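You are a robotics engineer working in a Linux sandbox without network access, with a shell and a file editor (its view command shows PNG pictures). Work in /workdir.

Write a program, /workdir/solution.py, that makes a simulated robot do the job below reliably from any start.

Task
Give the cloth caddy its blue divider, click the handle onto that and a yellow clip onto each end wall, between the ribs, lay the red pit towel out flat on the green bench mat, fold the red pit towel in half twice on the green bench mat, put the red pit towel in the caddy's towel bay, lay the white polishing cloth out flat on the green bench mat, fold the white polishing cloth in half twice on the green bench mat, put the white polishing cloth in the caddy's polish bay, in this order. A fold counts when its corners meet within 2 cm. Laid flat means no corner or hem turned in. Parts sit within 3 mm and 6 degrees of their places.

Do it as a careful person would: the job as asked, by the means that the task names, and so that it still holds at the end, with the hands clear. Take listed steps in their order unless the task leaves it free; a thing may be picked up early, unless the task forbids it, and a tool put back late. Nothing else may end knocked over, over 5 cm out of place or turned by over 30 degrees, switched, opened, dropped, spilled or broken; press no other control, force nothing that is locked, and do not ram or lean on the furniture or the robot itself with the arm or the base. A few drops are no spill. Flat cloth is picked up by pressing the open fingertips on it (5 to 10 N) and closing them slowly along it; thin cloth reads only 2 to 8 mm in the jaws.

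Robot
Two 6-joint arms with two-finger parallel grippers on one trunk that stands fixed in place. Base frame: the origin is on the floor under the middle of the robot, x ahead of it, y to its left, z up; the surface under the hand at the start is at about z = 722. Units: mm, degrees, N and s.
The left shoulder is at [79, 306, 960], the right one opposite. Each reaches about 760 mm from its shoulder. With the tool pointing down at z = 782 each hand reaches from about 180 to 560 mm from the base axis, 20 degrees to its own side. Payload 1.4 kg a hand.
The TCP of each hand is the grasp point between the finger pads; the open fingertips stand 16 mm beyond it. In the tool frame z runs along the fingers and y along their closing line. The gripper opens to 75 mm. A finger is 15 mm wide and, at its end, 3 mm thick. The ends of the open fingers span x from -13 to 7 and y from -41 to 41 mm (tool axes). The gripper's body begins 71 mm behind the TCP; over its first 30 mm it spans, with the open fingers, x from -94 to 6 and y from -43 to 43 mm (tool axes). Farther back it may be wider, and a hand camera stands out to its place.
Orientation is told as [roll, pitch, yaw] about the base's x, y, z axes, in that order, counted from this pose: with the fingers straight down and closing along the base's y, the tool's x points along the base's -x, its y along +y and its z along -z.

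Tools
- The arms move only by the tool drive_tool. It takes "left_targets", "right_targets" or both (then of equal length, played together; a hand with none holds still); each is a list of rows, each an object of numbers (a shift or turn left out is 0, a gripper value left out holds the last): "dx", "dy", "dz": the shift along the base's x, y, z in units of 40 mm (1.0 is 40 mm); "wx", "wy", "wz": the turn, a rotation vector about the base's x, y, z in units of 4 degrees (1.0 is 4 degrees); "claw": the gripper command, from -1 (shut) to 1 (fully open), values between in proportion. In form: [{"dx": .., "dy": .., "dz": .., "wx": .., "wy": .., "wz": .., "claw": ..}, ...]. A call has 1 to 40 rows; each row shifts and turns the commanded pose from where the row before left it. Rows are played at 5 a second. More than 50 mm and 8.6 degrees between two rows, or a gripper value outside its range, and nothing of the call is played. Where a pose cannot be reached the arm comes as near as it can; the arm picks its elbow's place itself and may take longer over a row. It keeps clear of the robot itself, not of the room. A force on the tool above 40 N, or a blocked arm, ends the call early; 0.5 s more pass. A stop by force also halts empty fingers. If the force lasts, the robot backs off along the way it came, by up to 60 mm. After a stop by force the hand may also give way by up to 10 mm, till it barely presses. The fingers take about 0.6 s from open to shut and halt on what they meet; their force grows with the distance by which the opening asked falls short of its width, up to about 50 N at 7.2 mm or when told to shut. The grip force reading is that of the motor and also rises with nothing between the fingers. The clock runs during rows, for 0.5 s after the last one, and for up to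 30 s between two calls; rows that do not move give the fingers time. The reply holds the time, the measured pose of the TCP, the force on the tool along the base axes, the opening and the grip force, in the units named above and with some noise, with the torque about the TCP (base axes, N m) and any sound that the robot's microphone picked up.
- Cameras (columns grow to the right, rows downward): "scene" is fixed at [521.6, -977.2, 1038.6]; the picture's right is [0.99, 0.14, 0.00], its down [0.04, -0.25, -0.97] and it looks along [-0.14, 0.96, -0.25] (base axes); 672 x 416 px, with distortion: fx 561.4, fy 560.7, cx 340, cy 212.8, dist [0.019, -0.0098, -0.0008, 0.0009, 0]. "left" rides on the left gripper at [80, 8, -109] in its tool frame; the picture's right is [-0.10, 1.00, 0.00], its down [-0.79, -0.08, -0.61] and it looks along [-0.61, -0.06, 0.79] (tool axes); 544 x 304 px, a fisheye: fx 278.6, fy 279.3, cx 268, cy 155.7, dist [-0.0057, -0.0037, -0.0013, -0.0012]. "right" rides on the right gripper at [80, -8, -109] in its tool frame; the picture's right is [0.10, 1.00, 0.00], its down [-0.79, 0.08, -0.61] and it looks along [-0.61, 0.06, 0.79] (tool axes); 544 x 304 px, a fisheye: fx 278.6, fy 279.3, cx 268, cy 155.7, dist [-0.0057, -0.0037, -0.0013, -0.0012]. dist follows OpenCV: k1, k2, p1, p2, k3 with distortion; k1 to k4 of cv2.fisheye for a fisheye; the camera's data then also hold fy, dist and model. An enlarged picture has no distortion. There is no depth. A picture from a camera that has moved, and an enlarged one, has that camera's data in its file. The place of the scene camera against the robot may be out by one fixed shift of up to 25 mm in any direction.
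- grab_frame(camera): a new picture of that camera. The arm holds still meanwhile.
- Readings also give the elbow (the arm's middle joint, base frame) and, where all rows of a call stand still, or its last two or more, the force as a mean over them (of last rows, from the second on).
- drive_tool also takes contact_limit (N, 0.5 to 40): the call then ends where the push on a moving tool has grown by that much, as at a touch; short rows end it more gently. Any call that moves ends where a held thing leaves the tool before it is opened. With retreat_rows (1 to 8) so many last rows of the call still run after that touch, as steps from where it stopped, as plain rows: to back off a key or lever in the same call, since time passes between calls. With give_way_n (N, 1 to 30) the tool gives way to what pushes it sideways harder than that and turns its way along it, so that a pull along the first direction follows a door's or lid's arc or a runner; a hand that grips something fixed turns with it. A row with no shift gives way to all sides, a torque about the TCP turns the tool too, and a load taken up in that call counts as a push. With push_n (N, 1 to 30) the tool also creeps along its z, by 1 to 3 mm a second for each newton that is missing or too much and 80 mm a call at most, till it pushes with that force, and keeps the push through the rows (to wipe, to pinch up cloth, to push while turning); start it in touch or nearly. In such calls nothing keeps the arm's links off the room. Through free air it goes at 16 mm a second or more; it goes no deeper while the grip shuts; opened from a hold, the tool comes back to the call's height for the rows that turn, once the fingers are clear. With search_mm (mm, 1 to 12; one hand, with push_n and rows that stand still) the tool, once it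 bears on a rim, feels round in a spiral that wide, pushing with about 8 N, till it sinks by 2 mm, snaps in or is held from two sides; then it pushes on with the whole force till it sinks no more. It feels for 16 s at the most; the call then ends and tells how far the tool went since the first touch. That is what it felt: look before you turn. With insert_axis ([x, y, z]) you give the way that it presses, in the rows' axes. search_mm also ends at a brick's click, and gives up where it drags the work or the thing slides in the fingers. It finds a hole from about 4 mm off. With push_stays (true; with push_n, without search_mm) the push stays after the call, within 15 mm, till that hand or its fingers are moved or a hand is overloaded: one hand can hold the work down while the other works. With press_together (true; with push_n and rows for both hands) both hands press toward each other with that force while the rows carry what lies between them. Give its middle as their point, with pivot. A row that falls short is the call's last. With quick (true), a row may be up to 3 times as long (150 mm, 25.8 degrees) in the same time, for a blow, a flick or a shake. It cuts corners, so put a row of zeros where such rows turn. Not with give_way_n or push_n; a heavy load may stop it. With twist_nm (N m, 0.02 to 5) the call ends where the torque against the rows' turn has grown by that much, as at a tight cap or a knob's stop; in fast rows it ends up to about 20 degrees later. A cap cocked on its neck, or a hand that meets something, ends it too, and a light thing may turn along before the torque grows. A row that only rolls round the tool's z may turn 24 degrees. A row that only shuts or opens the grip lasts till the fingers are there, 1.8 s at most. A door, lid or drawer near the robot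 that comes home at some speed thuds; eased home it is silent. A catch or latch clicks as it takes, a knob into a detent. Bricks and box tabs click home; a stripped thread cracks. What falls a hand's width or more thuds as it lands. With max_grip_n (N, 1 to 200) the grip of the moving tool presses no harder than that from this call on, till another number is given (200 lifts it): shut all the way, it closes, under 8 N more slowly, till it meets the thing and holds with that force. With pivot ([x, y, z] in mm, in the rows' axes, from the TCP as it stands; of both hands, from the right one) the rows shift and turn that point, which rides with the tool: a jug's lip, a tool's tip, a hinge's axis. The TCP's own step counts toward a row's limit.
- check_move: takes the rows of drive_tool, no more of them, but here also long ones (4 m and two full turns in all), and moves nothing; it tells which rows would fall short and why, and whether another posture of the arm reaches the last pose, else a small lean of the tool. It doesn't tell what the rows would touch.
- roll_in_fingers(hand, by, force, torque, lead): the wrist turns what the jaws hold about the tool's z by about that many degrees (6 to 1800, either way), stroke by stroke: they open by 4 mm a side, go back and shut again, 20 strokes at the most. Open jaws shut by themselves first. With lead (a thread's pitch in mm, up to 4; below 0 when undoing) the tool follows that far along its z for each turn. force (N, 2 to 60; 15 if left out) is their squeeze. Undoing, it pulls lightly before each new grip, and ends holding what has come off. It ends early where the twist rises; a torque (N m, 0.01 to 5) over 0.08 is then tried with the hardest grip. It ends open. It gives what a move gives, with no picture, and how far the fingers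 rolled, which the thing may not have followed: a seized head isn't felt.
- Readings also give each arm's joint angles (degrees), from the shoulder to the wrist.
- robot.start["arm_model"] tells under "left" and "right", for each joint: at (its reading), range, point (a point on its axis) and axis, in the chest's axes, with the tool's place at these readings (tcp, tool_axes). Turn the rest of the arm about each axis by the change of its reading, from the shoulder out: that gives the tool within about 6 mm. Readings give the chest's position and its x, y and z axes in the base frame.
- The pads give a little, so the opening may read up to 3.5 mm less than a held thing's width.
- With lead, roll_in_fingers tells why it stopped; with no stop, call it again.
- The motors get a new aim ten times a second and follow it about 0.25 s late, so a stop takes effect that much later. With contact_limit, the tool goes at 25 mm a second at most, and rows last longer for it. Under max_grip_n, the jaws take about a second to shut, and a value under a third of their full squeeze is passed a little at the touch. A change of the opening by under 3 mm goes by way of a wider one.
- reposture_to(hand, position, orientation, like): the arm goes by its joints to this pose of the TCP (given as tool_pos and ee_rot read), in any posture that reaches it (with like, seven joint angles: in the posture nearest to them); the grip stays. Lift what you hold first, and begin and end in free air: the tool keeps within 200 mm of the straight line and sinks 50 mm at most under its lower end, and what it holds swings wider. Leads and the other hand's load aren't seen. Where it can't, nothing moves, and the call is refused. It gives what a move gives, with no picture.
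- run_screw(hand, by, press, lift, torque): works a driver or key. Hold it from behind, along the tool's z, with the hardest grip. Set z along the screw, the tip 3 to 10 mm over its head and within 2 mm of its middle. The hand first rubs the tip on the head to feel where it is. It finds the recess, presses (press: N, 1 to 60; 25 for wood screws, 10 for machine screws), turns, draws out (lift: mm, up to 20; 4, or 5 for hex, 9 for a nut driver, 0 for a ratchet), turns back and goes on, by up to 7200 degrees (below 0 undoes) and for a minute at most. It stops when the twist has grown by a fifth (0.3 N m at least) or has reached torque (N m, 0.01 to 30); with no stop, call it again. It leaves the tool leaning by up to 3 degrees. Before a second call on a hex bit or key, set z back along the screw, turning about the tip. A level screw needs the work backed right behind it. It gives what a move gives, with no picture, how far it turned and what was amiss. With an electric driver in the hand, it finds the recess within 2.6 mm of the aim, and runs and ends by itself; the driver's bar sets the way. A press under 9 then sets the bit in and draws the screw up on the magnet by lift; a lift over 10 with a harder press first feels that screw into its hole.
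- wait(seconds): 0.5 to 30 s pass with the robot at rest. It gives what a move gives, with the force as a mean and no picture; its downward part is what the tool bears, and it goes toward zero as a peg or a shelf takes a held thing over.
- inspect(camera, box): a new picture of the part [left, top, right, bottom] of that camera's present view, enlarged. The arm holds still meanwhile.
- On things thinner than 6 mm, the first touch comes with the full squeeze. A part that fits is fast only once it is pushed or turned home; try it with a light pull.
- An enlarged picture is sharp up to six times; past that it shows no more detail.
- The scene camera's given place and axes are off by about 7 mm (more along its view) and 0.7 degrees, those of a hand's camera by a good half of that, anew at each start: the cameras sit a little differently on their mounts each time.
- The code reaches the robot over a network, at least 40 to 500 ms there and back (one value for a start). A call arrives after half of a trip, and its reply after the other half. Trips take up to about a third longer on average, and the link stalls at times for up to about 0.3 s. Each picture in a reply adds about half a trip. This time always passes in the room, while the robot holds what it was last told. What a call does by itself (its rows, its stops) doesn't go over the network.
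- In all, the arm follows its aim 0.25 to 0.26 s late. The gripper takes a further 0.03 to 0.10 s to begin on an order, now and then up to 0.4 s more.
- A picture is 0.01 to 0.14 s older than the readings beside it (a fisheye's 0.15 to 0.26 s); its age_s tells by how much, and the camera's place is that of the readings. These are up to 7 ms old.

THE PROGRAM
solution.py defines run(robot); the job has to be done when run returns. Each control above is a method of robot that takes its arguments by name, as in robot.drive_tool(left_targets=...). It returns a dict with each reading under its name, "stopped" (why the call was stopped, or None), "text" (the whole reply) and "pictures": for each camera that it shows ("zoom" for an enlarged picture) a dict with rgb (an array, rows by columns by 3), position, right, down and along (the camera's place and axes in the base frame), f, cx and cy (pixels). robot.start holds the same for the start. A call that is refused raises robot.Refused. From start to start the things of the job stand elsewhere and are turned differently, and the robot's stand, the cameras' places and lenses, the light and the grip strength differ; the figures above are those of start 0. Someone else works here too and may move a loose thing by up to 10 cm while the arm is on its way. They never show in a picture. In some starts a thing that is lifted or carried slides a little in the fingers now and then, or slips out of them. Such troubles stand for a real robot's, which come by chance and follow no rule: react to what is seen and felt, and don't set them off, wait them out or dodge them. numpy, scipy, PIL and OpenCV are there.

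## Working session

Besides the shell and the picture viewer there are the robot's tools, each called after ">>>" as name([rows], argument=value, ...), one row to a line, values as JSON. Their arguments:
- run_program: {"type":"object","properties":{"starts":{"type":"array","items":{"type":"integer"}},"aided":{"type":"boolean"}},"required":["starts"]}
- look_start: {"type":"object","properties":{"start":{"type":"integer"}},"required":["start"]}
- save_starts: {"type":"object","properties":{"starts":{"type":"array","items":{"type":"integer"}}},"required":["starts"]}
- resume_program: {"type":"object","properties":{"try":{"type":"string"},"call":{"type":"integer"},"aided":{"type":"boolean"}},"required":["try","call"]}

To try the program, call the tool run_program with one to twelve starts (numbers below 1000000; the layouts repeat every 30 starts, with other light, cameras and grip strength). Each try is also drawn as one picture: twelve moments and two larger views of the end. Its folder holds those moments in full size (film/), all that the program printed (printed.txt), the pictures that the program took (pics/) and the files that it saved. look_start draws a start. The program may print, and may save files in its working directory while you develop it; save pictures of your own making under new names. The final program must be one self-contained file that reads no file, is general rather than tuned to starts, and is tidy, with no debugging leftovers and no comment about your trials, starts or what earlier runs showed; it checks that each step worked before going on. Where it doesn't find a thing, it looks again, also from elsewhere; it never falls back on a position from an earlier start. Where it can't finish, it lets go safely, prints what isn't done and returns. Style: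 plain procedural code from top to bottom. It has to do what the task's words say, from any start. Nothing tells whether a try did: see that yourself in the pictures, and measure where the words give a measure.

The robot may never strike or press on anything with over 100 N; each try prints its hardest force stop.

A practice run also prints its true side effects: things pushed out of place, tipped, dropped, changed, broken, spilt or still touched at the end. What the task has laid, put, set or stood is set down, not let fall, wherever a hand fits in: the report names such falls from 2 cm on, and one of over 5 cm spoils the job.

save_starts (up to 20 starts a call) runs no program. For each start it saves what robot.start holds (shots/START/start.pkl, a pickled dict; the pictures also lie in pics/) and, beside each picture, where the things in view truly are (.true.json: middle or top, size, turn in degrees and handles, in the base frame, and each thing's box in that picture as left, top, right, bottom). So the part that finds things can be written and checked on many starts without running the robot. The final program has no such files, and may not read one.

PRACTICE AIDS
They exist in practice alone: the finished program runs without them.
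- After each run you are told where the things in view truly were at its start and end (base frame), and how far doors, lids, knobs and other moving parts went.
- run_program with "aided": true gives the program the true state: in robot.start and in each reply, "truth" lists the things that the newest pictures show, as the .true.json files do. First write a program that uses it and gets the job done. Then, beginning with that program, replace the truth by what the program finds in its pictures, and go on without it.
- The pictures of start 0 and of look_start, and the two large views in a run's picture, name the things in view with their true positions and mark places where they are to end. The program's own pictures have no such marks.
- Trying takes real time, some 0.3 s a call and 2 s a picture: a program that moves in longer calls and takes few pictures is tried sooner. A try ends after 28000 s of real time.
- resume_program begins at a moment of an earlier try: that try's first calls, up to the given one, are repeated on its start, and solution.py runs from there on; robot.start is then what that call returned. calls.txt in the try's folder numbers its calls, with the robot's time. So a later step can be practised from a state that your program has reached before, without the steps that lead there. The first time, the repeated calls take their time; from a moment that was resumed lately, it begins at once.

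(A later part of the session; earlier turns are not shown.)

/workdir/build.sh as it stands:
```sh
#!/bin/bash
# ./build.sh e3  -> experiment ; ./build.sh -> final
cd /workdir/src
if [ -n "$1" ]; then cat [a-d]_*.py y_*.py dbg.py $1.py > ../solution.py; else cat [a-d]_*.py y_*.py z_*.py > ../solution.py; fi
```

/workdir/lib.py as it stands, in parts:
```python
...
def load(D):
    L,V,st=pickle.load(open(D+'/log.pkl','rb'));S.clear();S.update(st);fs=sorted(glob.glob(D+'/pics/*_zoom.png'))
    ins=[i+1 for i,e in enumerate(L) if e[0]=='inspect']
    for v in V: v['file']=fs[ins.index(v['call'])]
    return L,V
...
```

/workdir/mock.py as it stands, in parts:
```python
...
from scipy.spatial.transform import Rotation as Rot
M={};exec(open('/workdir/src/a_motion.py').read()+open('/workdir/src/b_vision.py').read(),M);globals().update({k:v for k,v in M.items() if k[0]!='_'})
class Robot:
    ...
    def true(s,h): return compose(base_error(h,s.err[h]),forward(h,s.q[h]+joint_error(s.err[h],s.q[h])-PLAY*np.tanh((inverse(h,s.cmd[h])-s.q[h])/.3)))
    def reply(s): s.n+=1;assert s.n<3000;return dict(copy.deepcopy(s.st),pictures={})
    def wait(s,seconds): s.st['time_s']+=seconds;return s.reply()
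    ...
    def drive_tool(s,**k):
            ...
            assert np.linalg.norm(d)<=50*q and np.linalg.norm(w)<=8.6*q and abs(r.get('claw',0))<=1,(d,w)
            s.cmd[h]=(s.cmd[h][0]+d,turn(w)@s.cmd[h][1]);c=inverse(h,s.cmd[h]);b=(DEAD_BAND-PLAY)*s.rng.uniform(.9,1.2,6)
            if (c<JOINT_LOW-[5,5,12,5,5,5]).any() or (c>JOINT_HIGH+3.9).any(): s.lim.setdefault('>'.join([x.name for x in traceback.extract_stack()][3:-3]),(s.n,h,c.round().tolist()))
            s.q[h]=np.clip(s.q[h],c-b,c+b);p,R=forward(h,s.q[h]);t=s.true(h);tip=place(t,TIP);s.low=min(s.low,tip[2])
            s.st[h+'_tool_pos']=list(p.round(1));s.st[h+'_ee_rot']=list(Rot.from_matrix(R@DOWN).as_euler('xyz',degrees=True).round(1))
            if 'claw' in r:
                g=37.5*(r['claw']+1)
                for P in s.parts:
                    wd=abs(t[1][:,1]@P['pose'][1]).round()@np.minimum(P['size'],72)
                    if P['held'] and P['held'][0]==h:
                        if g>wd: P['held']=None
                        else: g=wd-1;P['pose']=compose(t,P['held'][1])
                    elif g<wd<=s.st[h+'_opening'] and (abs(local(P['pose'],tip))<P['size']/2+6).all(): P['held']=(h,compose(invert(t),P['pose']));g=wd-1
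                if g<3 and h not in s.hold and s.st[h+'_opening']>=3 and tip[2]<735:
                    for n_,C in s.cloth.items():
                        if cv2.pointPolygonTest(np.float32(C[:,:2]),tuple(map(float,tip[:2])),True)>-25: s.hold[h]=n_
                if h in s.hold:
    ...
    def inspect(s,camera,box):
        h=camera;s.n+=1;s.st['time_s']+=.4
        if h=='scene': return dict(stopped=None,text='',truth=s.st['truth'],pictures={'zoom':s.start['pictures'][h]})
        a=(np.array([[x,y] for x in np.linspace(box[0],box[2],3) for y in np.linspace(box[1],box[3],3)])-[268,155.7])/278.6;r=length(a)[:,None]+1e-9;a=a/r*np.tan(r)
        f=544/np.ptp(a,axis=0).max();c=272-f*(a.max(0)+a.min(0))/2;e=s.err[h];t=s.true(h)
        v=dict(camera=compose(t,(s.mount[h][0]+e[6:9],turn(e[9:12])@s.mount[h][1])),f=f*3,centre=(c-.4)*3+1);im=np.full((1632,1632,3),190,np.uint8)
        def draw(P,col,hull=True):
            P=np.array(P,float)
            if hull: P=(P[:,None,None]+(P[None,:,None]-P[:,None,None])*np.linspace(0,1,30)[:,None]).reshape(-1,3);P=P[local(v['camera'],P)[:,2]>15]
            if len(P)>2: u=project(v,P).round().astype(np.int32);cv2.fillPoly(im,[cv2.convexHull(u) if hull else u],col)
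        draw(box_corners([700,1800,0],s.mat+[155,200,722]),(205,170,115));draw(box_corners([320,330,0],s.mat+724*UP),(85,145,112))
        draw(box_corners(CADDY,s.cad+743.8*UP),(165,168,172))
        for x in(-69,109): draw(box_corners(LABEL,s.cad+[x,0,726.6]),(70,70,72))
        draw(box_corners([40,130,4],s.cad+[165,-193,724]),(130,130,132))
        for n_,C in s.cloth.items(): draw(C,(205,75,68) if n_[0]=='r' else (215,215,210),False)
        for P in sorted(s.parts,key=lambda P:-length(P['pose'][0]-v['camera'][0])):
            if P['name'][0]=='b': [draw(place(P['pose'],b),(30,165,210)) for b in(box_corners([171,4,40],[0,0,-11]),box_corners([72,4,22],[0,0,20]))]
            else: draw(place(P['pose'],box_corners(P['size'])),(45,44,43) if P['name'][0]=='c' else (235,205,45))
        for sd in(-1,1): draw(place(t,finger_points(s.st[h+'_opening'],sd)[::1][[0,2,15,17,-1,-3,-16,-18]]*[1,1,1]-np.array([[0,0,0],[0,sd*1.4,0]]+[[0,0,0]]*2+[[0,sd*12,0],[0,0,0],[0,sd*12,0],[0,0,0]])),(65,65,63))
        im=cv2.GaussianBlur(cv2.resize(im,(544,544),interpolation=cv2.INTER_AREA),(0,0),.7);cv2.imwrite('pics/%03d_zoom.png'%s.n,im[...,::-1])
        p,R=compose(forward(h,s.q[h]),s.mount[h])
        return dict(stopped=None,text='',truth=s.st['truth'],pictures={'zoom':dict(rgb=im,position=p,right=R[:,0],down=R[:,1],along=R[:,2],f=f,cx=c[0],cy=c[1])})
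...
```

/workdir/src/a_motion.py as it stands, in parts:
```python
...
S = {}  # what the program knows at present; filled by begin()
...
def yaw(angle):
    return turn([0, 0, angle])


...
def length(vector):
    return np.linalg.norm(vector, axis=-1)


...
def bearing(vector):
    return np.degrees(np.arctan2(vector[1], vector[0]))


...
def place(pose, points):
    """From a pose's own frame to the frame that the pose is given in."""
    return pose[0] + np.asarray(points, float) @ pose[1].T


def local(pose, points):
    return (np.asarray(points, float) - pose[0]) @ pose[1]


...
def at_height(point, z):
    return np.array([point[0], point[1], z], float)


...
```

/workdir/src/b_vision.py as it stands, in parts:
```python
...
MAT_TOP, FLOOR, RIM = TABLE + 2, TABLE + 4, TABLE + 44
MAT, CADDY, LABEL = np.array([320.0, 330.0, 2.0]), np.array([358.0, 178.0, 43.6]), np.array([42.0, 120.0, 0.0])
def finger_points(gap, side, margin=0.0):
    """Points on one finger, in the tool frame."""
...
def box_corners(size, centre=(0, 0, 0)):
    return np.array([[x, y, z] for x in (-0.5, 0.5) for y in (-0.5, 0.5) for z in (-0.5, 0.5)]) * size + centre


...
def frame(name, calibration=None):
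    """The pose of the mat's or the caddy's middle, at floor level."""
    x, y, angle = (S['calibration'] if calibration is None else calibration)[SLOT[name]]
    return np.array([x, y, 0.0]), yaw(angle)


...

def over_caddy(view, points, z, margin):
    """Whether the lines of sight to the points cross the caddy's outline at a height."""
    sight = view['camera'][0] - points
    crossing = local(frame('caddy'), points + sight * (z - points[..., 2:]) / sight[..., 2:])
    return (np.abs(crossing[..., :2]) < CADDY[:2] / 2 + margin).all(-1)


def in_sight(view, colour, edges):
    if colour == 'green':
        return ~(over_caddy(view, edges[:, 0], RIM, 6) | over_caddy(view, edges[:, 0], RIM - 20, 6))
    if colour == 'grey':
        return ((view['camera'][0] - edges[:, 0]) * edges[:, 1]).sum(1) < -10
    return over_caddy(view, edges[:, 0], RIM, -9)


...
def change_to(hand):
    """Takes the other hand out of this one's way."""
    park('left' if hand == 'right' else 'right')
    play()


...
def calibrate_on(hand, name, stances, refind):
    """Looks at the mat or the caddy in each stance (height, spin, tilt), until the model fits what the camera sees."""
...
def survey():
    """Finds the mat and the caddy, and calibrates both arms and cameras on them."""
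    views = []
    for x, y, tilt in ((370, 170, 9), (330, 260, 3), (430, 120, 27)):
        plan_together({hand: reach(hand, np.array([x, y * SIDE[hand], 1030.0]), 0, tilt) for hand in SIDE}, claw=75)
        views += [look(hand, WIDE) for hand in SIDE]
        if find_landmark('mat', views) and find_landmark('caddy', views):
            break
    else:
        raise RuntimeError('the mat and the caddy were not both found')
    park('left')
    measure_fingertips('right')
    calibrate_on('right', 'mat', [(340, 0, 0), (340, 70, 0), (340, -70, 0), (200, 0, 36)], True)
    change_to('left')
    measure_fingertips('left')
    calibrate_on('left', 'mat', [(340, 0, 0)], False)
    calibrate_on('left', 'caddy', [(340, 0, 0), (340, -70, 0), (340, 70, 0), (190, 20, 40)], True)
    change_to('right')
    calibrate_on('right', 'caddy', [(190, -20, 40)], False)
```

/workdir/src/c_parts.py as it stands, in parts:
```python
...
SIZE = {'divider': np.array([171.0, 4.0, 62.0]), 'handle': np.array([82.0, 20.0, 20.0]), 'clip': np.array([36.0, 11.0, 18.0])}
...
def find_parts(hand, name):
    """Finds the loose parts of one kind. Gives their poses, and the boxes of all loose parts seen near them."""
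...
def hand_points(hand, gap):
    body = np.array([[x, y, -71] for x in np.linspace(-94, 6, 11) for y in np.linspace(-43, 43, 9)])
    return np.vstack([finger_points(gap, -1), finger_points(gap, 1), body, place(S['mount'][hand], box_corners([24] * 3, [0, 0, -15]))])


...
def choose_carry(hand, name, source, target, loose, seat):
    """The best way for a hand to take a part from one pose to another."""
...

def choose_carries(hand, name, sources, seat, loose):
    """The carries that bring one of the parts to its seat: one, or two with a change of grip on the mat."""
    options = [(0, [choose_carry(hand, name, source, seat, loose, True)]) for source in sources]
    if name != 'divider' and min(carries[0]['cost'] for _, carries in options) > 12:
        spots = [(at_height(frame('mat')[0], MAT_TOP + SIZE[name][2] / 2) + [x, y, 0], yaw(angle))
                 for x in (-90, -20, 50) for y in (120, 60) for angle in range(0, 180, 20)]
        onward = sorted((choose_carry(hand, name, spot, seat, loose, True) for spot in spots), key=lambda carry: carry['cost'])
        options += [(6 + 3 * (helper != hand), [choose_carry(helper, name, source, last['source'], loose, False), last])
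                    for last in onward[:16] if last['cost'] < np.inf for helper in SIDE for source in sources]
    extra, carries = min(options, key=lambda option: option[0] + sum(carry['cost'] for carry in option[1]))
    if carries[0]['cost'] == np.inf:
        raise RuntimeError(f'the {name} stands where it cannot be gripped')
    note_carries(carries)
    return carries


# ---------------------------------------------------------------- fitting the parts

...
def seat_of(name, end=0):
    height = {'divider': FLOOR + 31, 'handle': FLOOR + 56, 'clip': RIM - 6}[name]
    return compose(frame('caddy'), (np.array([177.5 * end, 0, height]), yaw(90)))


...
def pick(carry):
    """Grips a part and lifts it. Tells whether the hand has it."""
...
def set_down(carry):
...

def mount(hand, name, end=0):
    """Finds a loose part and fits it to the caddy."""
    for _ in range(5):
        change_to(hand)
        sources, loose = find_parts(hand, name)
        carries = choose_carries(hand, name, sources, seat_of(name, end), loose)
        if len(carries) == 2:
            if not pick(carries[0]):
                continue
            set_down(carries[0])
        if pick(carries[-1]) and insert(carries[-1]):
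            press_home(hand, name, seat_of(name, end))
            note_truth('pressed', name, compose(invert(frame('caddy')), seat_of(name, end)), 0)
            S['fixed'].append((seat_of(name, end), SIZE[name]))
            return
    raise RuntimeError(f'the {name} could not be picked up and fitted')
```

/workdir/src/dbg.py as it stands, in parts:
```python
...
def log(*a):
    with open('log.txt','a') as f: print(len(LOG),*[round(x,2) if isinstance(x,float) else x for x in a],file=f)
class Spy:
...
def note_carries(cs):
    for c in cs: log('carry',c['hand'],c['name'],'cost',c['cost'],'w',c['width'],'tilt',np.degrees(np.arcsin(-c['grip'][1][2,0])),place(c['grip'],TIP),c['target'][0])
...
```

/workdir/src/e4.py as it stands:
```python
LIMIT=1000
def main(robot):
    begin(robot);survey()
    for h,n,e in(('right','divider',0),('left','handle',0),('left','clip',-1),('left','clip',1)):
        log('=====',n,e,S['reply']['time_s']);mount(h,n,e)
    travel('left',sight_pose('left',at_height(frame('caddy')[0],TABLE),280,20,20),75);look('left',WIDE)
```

```bash
cd /workdir; python3 - <<'E'
s=open('src/b_vision.py').read()
a=s.index('def over_caddy');b=s.index('def in_sight')
s=s[:a]+'''def sight_crossing(view, points, z):
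    """Where the lines of sight to the points pass a height."""
    sight = view['camera'][0] - points
    return points + sight * (z - points[..., 2:]) / sight[..., 2:]


def over_caddy(view, points, z, margin):
    return (np.abs(local(frame('caddy'), sight_crossing(view, points, z))[..., :2]) < CADDY[:2] / 2 + margin).all(-1)


'''+s[b:]
open('src/b_vision.py','w').write(s)
s=open('mock.py').read()
s=s.replace("    def reply(s): s.n+=1;","""    def upd(s):
        for P,t in zip(s.parts,[t for t in s.st['truth'] if t['name'] in('blue divider','carrying handle','yellow label clip')]): t['centre']=P['pose'][0].tolist();t['yaw']=bearing(P['pose'][1][:,0])
    def reply(s): s.upd();s.n+=1;""").replace("np.minimum(P['size'],72)","np.minimum(P['size'],70)").replace("[72,4,22]","[70,4,22]")
open('mock.py','w').write(s)
E
./build.sh e4; timeout 300 python3 mock.py 0 29; cut -c1-150 /tmp/mock_start29/log.txt | grep -v lower
```

```text
0 calls 134 sim s 245 lowest 639 cpu 3.1 []
29 calls 137 sim s 252 lowest 592 cpu 4.8 []
29 ===== divider 0 52.8
32 spot divider 0.62
32 fit divider 0.99 err [-0.2 -0.0  0.5] 0.2 tilt 0 0.0
32 carry right divider cost 0.9 w 70.0 tilt 45.0 [ 0.0  3.5 14.2] [515.6  44.3 757.0]
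35 fit divider 1.0 err [ 0.2  0.4 -0.0] 0.05 tilt 0 0.07
37 settle True 2 [-0.5 -0.2 -0.8]
38 at grip [-0.5 -0.2 -1.4]
39 closed 69.0
42 fit divider 1.0 err [0.4 0.3 0.2] 0.01 tilt 0 0.82
43 locate {'mat': np.float64(1.0), 'caddy': np.float64(0.6842105263157895)}
45 settle True 2 [0.7 0.3 1.3]
45 above divider felt [ 0.7  0.3 45.3] true [ 1.0  0.2 45.3] 0.01 0
53 pushed divider felt [-76.4 -58.9 -97.4] true [-80.4 -62.7 -95.8] 3.34 0
54 released divider felt 0 true [-82.9 -61.3 -96.8] 3.37 0
55 settle True 1 [0.4 0.8 0.6]
58 pressed divider felt 0 true [-82.9 -61.3 -96.8] 3.37 0
58 ===== handle 0 103.6
63 spot clip 0.69
63 fit clip 1.0 err [-0.3 -0.1  0.3] 0.21 tilt 0 0.0
63 spot clip 0.67
63 fit clip 1.0 err [-0.3  0.1  0.2] -0.25 tilt 0 0.0
63 spot handle 0.81
63 fit handle 1.0 err [ 0.2 -0.0  0.1] -0.01 tilt 0 0.01
63 carry left handle cost 2.47 w 20.0 tilt 24.0 [ 0.5  0.0 -4.5] [515.9  44.3 782.0]
66 fit handle 1.0 err [ 0.1 -0.2 -0.2] 0.05 tilt 0 0.02
67 settle True 1 [ 0.1 -0.6 -0.2]
68 at grip [-0.0 -0.3  0.2]
69 closed 19.0
72 fit handle 0.96 err [ 0.5 -0.6 -0.6] 0.01 tilt 0 3.84
74 locate {'mat': np.float64(1.0), 'caddy': np.float64(0.8035087719298246)}
75 settle True 1 [-0.2 -0.4  0.2]
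75 above handle felt [-0.2 -0.4 20.2] true [-0.3 -0.0 20.6] -0.02 0
79 pushed handle felt [-37.5  28.5 -69.5] true [-36.9  27.9 -69.3] -0.17 0
80 released handle felt 0 true [-38.9  27.1 -70.1] -0.14 0
81 settle True 1 [-0.2 -0.9  0.7]
84 pressed handle felt 0 true [-38.7  27.1 -70.1] -0.14 0
84 ===== clip -1 156.8
89 spot clip 0.67
89 fit clip 1.0 err [-0.4  0.0  0.3] 0.79 tilt 0 0.0
89 spot clip 0.66
89 fit clip 1.0 err [-0.3  0.1  0.2] -0.25 tilt 0 0.0
89 carry left clip cost 1.21 w 11.0 tilt -0.0 [-3.0  0.0 -4.0] [338.1  45.1 760.0]
92 fit clip 1.0 err [0.3 0.5 1.1] 1.17 tilt 0 0.06
93 settle True 1 [-0.6  0.6 -0.5]
94 at grip [-0.2 -0.8  1.2]
95 closed 10.0
98 fit clip 1.0 err [ 0.0 -0.0 -0.1] 0.58 tilt 0 0.38
99 locate {'mat': np.float64(0.868421052631579), 'caddy': np.float64(0.6644736842105263)}
101 settle True 2 [ 0.1 -0.1 -0.3]
101 above clip felt [ 0.1 -0.1 18.7] true [-0.4 -0.3 18.7] -0.71 0
105 pushed clip felt [-16.5   4.2 -38.2] true [-16.9   4.0 -38.4] -0.47 0
106 released clip felt 0 true [-18.7   2.7 -39.1] -0.4 0
107 settle True 1 [-0.5 -0.4  0.8]
110 pressed clip felt 0 true [-18.6   2.8 -39.1] -0.4 0
110 ===== clip 1 203.6
115 spot clip 0.66
115 fit clip 1.0 err [-0.3  0.2  0.2] -0.22 tilt 0 0.0
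115 spot clip 0.12
115 carry left clip cost 32.5 w 36.0 tilt 54.0 [ 0.0  7.9 -0.5] [692.8  43.4 760.0]
118 fit clip 1.0 err [-0.8  0.1  0.1] -0.06 tilt 0 0.0
119 settle True 1 [-0.2 -0.4 -0.5]
120 at grip [ 0.5 -0.6  1.6]
121 closed 35.0
124 fit clip 1.0 err [ 0.1 -0.1  0.4] -0.18 tilt 0 0.23
125 locate {'mat': np.float64(1.0), 'caddy': np.float64(1.0)}
126 settle True 1 [-0.2  0.1 -0.7]
126 above clip felt [-0.2  0.1 18.3] true [-0.0  0.2 18.5] 0.14 0
130 pushed clip felt [-115.1   50.6 -151.2] true [-114.6   49.9 -147.8] -3.23 0
131 released clip felt 0 true [-116.7   47.5 -148.9] -3.31 0
132 settle True 1 [-0.6 -0.7 -0.9]
135 pressed clip felt 0 true [-116.7   47.6 -148.9] -3.31 0
137 END sim 251.8 real 4.74 cpu 8.36
```

```bash
cd /workdir; python3 - <<'E'
s=open('src/c_parts.py').read()
s=s.replace("""    return np.vstack([finger_points(gap, -1), finger_points(gap, 1), body, place(S['mount'][hand], box_corners([24] * 3, [0, 0, -15]))])""","""    camera = place(S['mount'][hand], box_corners([24] * 3, [0, 0, -15]))
    stalk = camera.mean(0) + [[-x, 0, 4] for x in range(0, 90, 6)]
    return np.vstack([finger_points(gap, -1), finger_points(gap, 1), body, camera, (camera + camera[::-1][[1, 0, 3, 2, 5, 4, 7, 6]]) / 2, stalk])""")
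s=s.replace("(camera + camera[::-1][[1, 0, 3, 2, 5, 4, 7, 6]]) / 2","(camera[::2] + camera[1::2]) / 2").replace("(6 + 3 * (helper != hand)","(2 + 3 * (helper != hand)")
open('src/c_parts.py','w').write(s)
s=open('src/dbg.py').read()
s=s.replace("round(x,2) if isinstance(x,float) else x","round(x,2) if isinstance(x,float) else {k:round(float(y),2) for k,y in x.items()} if isinstance(x,dict) else x")
open('src/dbg.py','w').write(s)
E
./build.sh e4; timeout 500 python3 mock.py $(seq 0 29) | cut -c1-250 | grep -v '\[\]$'; grep -h carry /tmp/mock_start{1,7,10,13,17,25,24,11}/log.txt | grep -v divider | cut -c1-70; grep -h carry /tmp/mock_start*/log.txt | awk '{print $4, int($6)}' | sort -k2 -n | tail -12 | tr '\n' ','
```

```text
2 calls 137 sim s 252 lowest 629 cpu 3.0 [('survey>calibrate_on>look>look', (22, 'left', [-29.0, 47.0, 46.0, 87.0, 90.0, 23.0]))]
6 calls 135 sim s 243 lowest 628 cpu 6.6 [('mount>insert>look>look', (119, 'left', [-28.0, 72.0, 29.0, 43.0, 73.0, -24.0]))]
    log('=====',n,e,S['reply']['time_s']);mount(h,n,e)
  File "/workdir/solution.py", line 1047, in mount
    carries = choose_carries(hand, name, sources, seat_of(name, end), loose)
  File "/workdir/solution.py", line 884, in choose_carries
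    raise RuntimeError(f'the {name} stands where it cannot be gripped')
RuntimeError: the clip stands where it cannot be gripped

113 END sim 207.8 real 7.17 cpu 45.65
14 calls 136 sim s 249 lowest 630 cpu 3.4 [('survey>calibrate_on>look>look', (22, 'left', [-30.0, 47.0, 47.0, 87.0, 92.0, 29.0]))]
    try: main(Spy(robot))
  File "/workdir/solution.py", line 1133, in main
    log('=====',n,e,S['reply']['time_s']);mount(h,n,e)
  File "/workdir/solution.py", line 1057, in mount
    raise RuntimeError(f'the {name} could not be picked up and fitted')
RuntimeError: the clip could not be picked up and fitted

141 END sim 267.4 real 4.71 cpu 115.1
60 carry left handle cost 0.0 w 20.0 tilt -0.0 [-3.0  0.0 -4.0] [406.9
88 carry left clip cost 0.89 w 11.0 tilt -0.0 [-3.0  0.0 -4.0] [229.3 
114 carry left clip cost 8.67 w 36.0 tilt 36.0 [0.0 2.3 0.8] [584.3  3
62 carry left handle cost 0.0 w 20.0 tilt -0.0 [-3.0  0.0 -4.0] [409.4
89 carry left clip cost 0.31 w 11.0 tilt -0.0 [-3.0  0.0 -4.0] [231.8 
114 carry left clip cost 8.93 w 11.0 tilt 16.0 [-5.2  0.0 -4.5] [295.2
114 carry left clip cost 6.2 w 36.0 tilt 32.0 [0.0 1.7 0.6] [586.8  94
62 carry left handle cost 0.5 w 20.0 tilt -0.0 [-3.0  0.0 -4.0] [461.3
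88 carry left clip cost 1.25 w 11.0 tilt 8.0 [-1.9  0.0 -4.3] [283.5  
113 carry right clip cost 0.0 w 11.0 tilt -0.0 [-3.0  0.0 -4.0] [ 347.
113 carry left clip cost 10.76 w 36.0 tilt 40.0 [0.0 2.8 0.9] [638.5  
61 carry left handle cost 0.0 w 20.0 tilt -0.0 [-3.0  0.0 -4.0] [463.8
87 carry left clip cost 0.8 w 11.0 tilt 8.0 [-1.9  0.0 -4.3] [285.3  9
112 carry left clip cost 7.11 w 36.0 tilt 40.0 [0.0 2.8 0.9] [640.2  9
63 carry left handle cost 2.4 w 20.0 tilt 24.0 [ 0.5  0.0 -4.5] [515.7
90 carry left clip cost 0.0 w 11.0 tilt -0.0 [-3.0  0.0 -4.0] [338.0  
115 carry left clip cost 1.96 w 11.0 tilt 16.0 [-0.7  0.0 -4.5] [398.0
115 carry left clip cost 17.51 w 36.0 tilt 54.0 [ 0.0 11.2 -2.8] [692.
60 carry left handle cost 2.19 w 20.0 tilt 16.0 [-0.7  0.0 -4.5] [457.
86 carry left clip cost 0.6 w 11.0 tilt -0.0 [-3.0  0.0 -4.0] [279.8  
98 carry left clip cost 0.46 w 11.0 tilt -0.0 [-3.0  0.0 -4.0] [279.7 
110 carry left clip cost 0.45 w 11.0 tilt -0.0 [-3.0  0.0 -4.0] [279.7
136 carry right clip cost 0.93 w 11.0 tilt -0.0 [-3.0  0.0 -4.0] [ 341
136 carry left clip cost 17.17 w 36.0 tilt 54.0 [ 0.0 11.2 -2.8] [634.
60 carry left handle cost 0.96 w 20.0 tilt 8.0 [-1.9  0.0 -4.3] [510.7
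86 carry left clip cost 1.58 w 11.0 tilt 8.0 [-1.9  0.0 -4.3] [332.8  
98 carry left clip cost 1.39 w 11.0 tilt -0.0 [-3.0  0.0 -4.0] [332.8 
110 carry left clip cost 1.29 w 11.0 tilt -0.0 [-3.0  0.0 -4.0] [332.8
122 carry left clip cost 1.11 w 11.0 tilt -0.0 [-3.0  0.0 -4.0] [332.8
134 carry left clip cost 1.08 w 11.0 tilt -0.0 [-3.0  0.0 -4.0] [332.8
60 carry left handle cost 0.65 w 20.0 tilt -0.0 [-3.0  0.0 -4.0] [456.
87 carry left clip cost 0.84 w 11.0 tilt -0.0 [-3.0  0.0 -4.0] [279.0 
112 carry left clip cost 11.65 w 36.0 tilt 40.0 [0.0 2.8 0.9] [634.1  
clip 8,clip 9,clip 10,clip 10,clip 10,clip 11,clip 11,clip 11,clip 14,clip 17,clip 17,clip 25,
```

```bash
cd /workdir; grep -l 'cannot be gripped' /tmp/mock_start*/log.txt | while read f; do echo $f; grep -B9 EXC $f | cut -c1-120; done; sed -n '/===== clip -1/,+14p' /tmp/mock_start24/log.txt | cut -c1-120; python3 - <<'E'
import json,numpy as np
for n in range(30):
    th={}
    for c in['scene','left','right']:
        for t in json.load(open(f'shots/{n}/pics/000_{c}.true.json'))['things']: th[(t['name'],str(t.get('centre')))]=t
    T=list(th.values());c=np.array([t for t in T if t['name']=='cloth caddy'][0]['centre'])
    print(n,*['%s(%d,%d,%d)'%(t['name'][0],*(t['centre']-c)[:2],t['yaw']%180) for t in T if t['name'] in('carrying handle','yellow label clip')],end=' | ' if n%3<2 else '\n')
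E
```

```text
/tmp/mock_start8/log.txt
102 released clip felt 0 true [-14.8   0.3 -26.6] -0.72 0
105 settle True 3 [0.4 0.3 0.1]
106 lower 0.0 [-0.1 -0.0 -0.3] [1.0, 0.0, 0.1]
107 lower 22 [ -1.5   1.7 -31.7] [1.0, 0.0, 0.1]
108 pressed clip felt 0 true [-14.6   0.3 -26.6] -0.72 0
108 ===== clip 1 201.4
113 spot clip 0.49
113 fit clip 0.58 err [-0.7 -0.1  0.0] -1.66 tilt 0 0.0
113 spot clip 0.12
113 EXC Traceback (most recent call last):
81 ===== clip -1 151.4
86 spot clip 0.68
86 fit clip 1.0 err [-0.2  0.1  0.2] 0.37 tilt 0 0.0
86 spot clip 0.67
86 fit clip 1.0 err [-0.1 -0.3  0.3] 1.4 tilt 0 0.0
86 carry left clip cost 1.58 w 11.0 tilt 8.0 [-1.9  0.0 -4.3] [332.8  94.6 760.0]
89 fit clip 1.0 err [0.2 0.7 1.2] 0.29 tilt 0 0.0
90 settle True 1 [ 0.1 -0.5  0.6]
91 at grip [ 1.3 -0.8  1.7]
92 closed 19.0
98 spot clip 0.68
98 fit clip 1.0 err [-0.2  0.1  0.2] 0.12 tilt 0 0.0
98 spot clip 0.67
98 fit clip 1.0 err [-0.2 -0.4  0.3] 0.73 tilt 0 0.0
98 carry left clip cost 1.39 w 11.0 tilt -0.0 [-3.0  0.0 -4.0] [332.8  94.6 760.0]
0 c(-125,0,90) y(-48,38,90) y(-34,-39,91) | 1 c(-125,0,90) y(-63,21,147) y(-48,-38,90) | 2 c(-100,11,84) y(-48,38,90) y(-48,-38,90)
3 c(-125,0,90) y(-48,38,90) y(-33,-51,131) | 4 c(-125,0,90) y(-48,38,90) y(-48,-38,90) | 5 c(-125,0,90) y(-48,38,90) y(-63,-24,35)
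6 c(-108,-10,4) y(-48,38,90) y(-48,-38,90) | 7 c(-122,-17,164) y(-47,-2,58) y(-42,-61,179) | 8 c(-134,9,48) y(-15,27,1) y(-31,-36,39)
9 c(-125,0,90) y(-34,22,14) y(-48,-38,90) | 10 c(-125,0,90) y(-60,-5,175) y(-63,-56,123) | 11 c(-95,14,92) y(-48,38,90) y(-48,-38,90)
12 c(-125,0,90) y(-48,38,90) y(-48,-38,90) | 13 c(-136,-18,90) y(-48,38,90) y(-65,-41,71) | 14 c(-125,0,90) y(-48,38,90) y(-64,-57,2)
15 c(-125,0,90) y(-48,38,90) y(-48,-38,90) | 16 c(-125,0,90) y(-68,29,80) y(-48,-38,90) | 17 c(-125,0,90) y(-66,17,76) y(-66,-44,119)
18 c(-125,0,90) y(-48,38,90) y(-48,-38,90) | 19 c(-125,0,90) y(-48,38,90) y(-58,-28,1) | 20 c(-127,-8,3) y(-43,14,59) y(-48,-38,90)
21 c(-104,-14,38) y(-48,38,90) y(-32,-70,142) | 22 c(-153,17,108) y(-48,38,90) y(-44,-19,37) | 23 c(-125,0,90) y(-48,38,90) y(-48,-38,90)
24 c(-125,0,90) y(-48,38,90) y(-43,-58,86) | 25 c(-114,-12,178) y(-48,38,90) y(-48,-38,90) | 26 c(-125,0,90) y(-48,38,90) y(-48,-38,90)
27 c(-125,0,90) y(-32,25,72) y(-48,-38,90) | 28 c(-125,0,90) y(-48,38,90) y(-64,-41,81) | 29 c(-138,1,87) y(-48,38,90) y(-48,-38,90)
```

```bash
cd /workdir; python3 - <<'E'
s=open('src/c_parts.py').read()
a=s.index('def choose_carries');b=s.index('# ---------------------------------------------------------------- fitting')
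s=s[:a]+'''def choose_carries(hand, name, sources, seat, loose, direct=True):
    """The carries that bring one of the parts to its seat: one, or two with a change of grip on the mat."""
    options = [(0 if direct else np.inf, [choose_carry(hand, name, source, seat, loose, True)]) for source in sources]
    if name != 'divider' and min(extra + carries[0]['cost'] for extra, carries in options) > 12:
        spots = [(at_height(frame('mat')[0], MAT_TOP + SIZE[name][2] / 2) + [x, y, 0], yaw(angle))
                 for x in (-90, -20, 50) for y in (120, 60) for angle in range(0, 180, 20)]
        onward = [choose_carry(hand, name, spot, seat, loose, True) for spot in spots if all(length(spot[0] - box[0][0]) > 65 for box in loose)]
        options += [(2 + 3 * (helper != hand), [choose_carry(helper, name, source, last['source'], loose, False), last])
                    for last in sorted(onward, key=lambda carry: carry['cost'])[:16] if last['cost'] < np.inf
                    for helper in SIDE for source in sources]
    costs = [extra + sum(carry['cost'] for carry in carries) for extra, carries in options]
    if min(costs) == np.inf:
        raise RuntimeError(f'the {name} stands where it cannot be gripped')
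    note_carries(options[np.argmin(costs)][1])
    return options[np.argmin(costs)][1]


'''+s[b:]
s=s.replace('''def mount(hand''','''def clear_way():
    """Moves the loose parts that the divider would land on to the mat."""
    for _ in range(6):
        change_to('left')
        _, loose = find_parts('left', 'handle')
        spans = [local(frame('caddy'), place(pose, box_corners(size)))[:, 0] for pose, size in loose]
        blocking = [box for box, span in zip(loose, spans) if span.min() < 11 and span.max() > -11]
        if not blocking:
            return
        name = 'clip' if blocking[0][1] is SIZE['clip'] else 'handle'
        carry = choose_carries('left', name, [blocking[0][0]], seat_of(name, name == 'clip'), loose, False)[0]
        if pick(carry):
            set_down(carry)
    raise RuntimeError("a loose part stays in the divider's way")


def mount(hand''')
open('src/c_parts.py','w').write(s)
s=open('src/b_vision.py').read()
s=s.replace("""    change_to('right')
    calibrate_on('right', 'caddy', [(190, -20, 40)], False)
""","")
s=s.replace("""(200, 0, 36)], True)
""","""(200, 0, 36)], True)
""")
open('src/b_vision.py','w').write(s)
E
sed -i "s/begin(robot);survey()/begin(robot);survey();clear_way();change_to('right');calibrate_on('right', 'caddy', [(190, -20, 40)], False)/" src/e4.py
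./build.sh e4; timeout 500 python3 mock.py 8 21 | cut -c1-250;grep -h carry /tmp/mock_start{8,21}/log.txt | cut -c1-100
```

```text
8 calls 161 sim s 293 lowest 645 cpu 6.6 []
21 calls 150 sim s 283 lowest 663 cpu 8.1 []
31 carry left clip cost 0.0 w 11.0 tilt -0.0 [-3.0  0.0 -4.0] [342.2 -52.7 733.0]
31 carry left clip cost 6.93 w 36.0 tilt 38.0 [0.0 2.6 0.8] [633.0  94.9 760.0]
53 carry right divider cost 0.0 w 70.0 tilt 36.0 [ 0.0  2.3 13.8] [455.0  93.7 757.0]
81 carry left handle cost 0.0 w 20.0 tilt -0.0 [-3.0  0.0 -4.0] [455.1  93.8 782.0]
108 carry left clip cost 1.79 w 11.0 tilt -0.0 [ 1.5  0.0 -4.0] [277.7  92.9 760.0]
139 carry left clip cost 6.96 w 36.0 tilt 38.0 [0.0 2.6 0.8] [632.4  94.6 760.0]
37 carry right divider cost 0.0 w 70.0 tilt 36.0 [ 0.0  2.3 13.8] [410.0  41.2 757.0]
66 carry left handle cost 0.0 w 20.0 tilt -0.0 [-3.0  0.0 -4.0] [410.0  40.9 782.0]
92 carry left clip cost 1.44 w 11.0 tilt -0.0 [-3.0  0.0 -4.0] [232.7  42.6 760.0]
117 carry right clip cost 7.07 w 11.0 tilt -16.0 [ 3.9  0.0 -2.9] [ 292.6 -106.3  733.0]
117 carry left clip cost 6.2 w 36.0 tilt 32.0 [0.0 1.7 0.6] [588.0  38.8 760.0]
```

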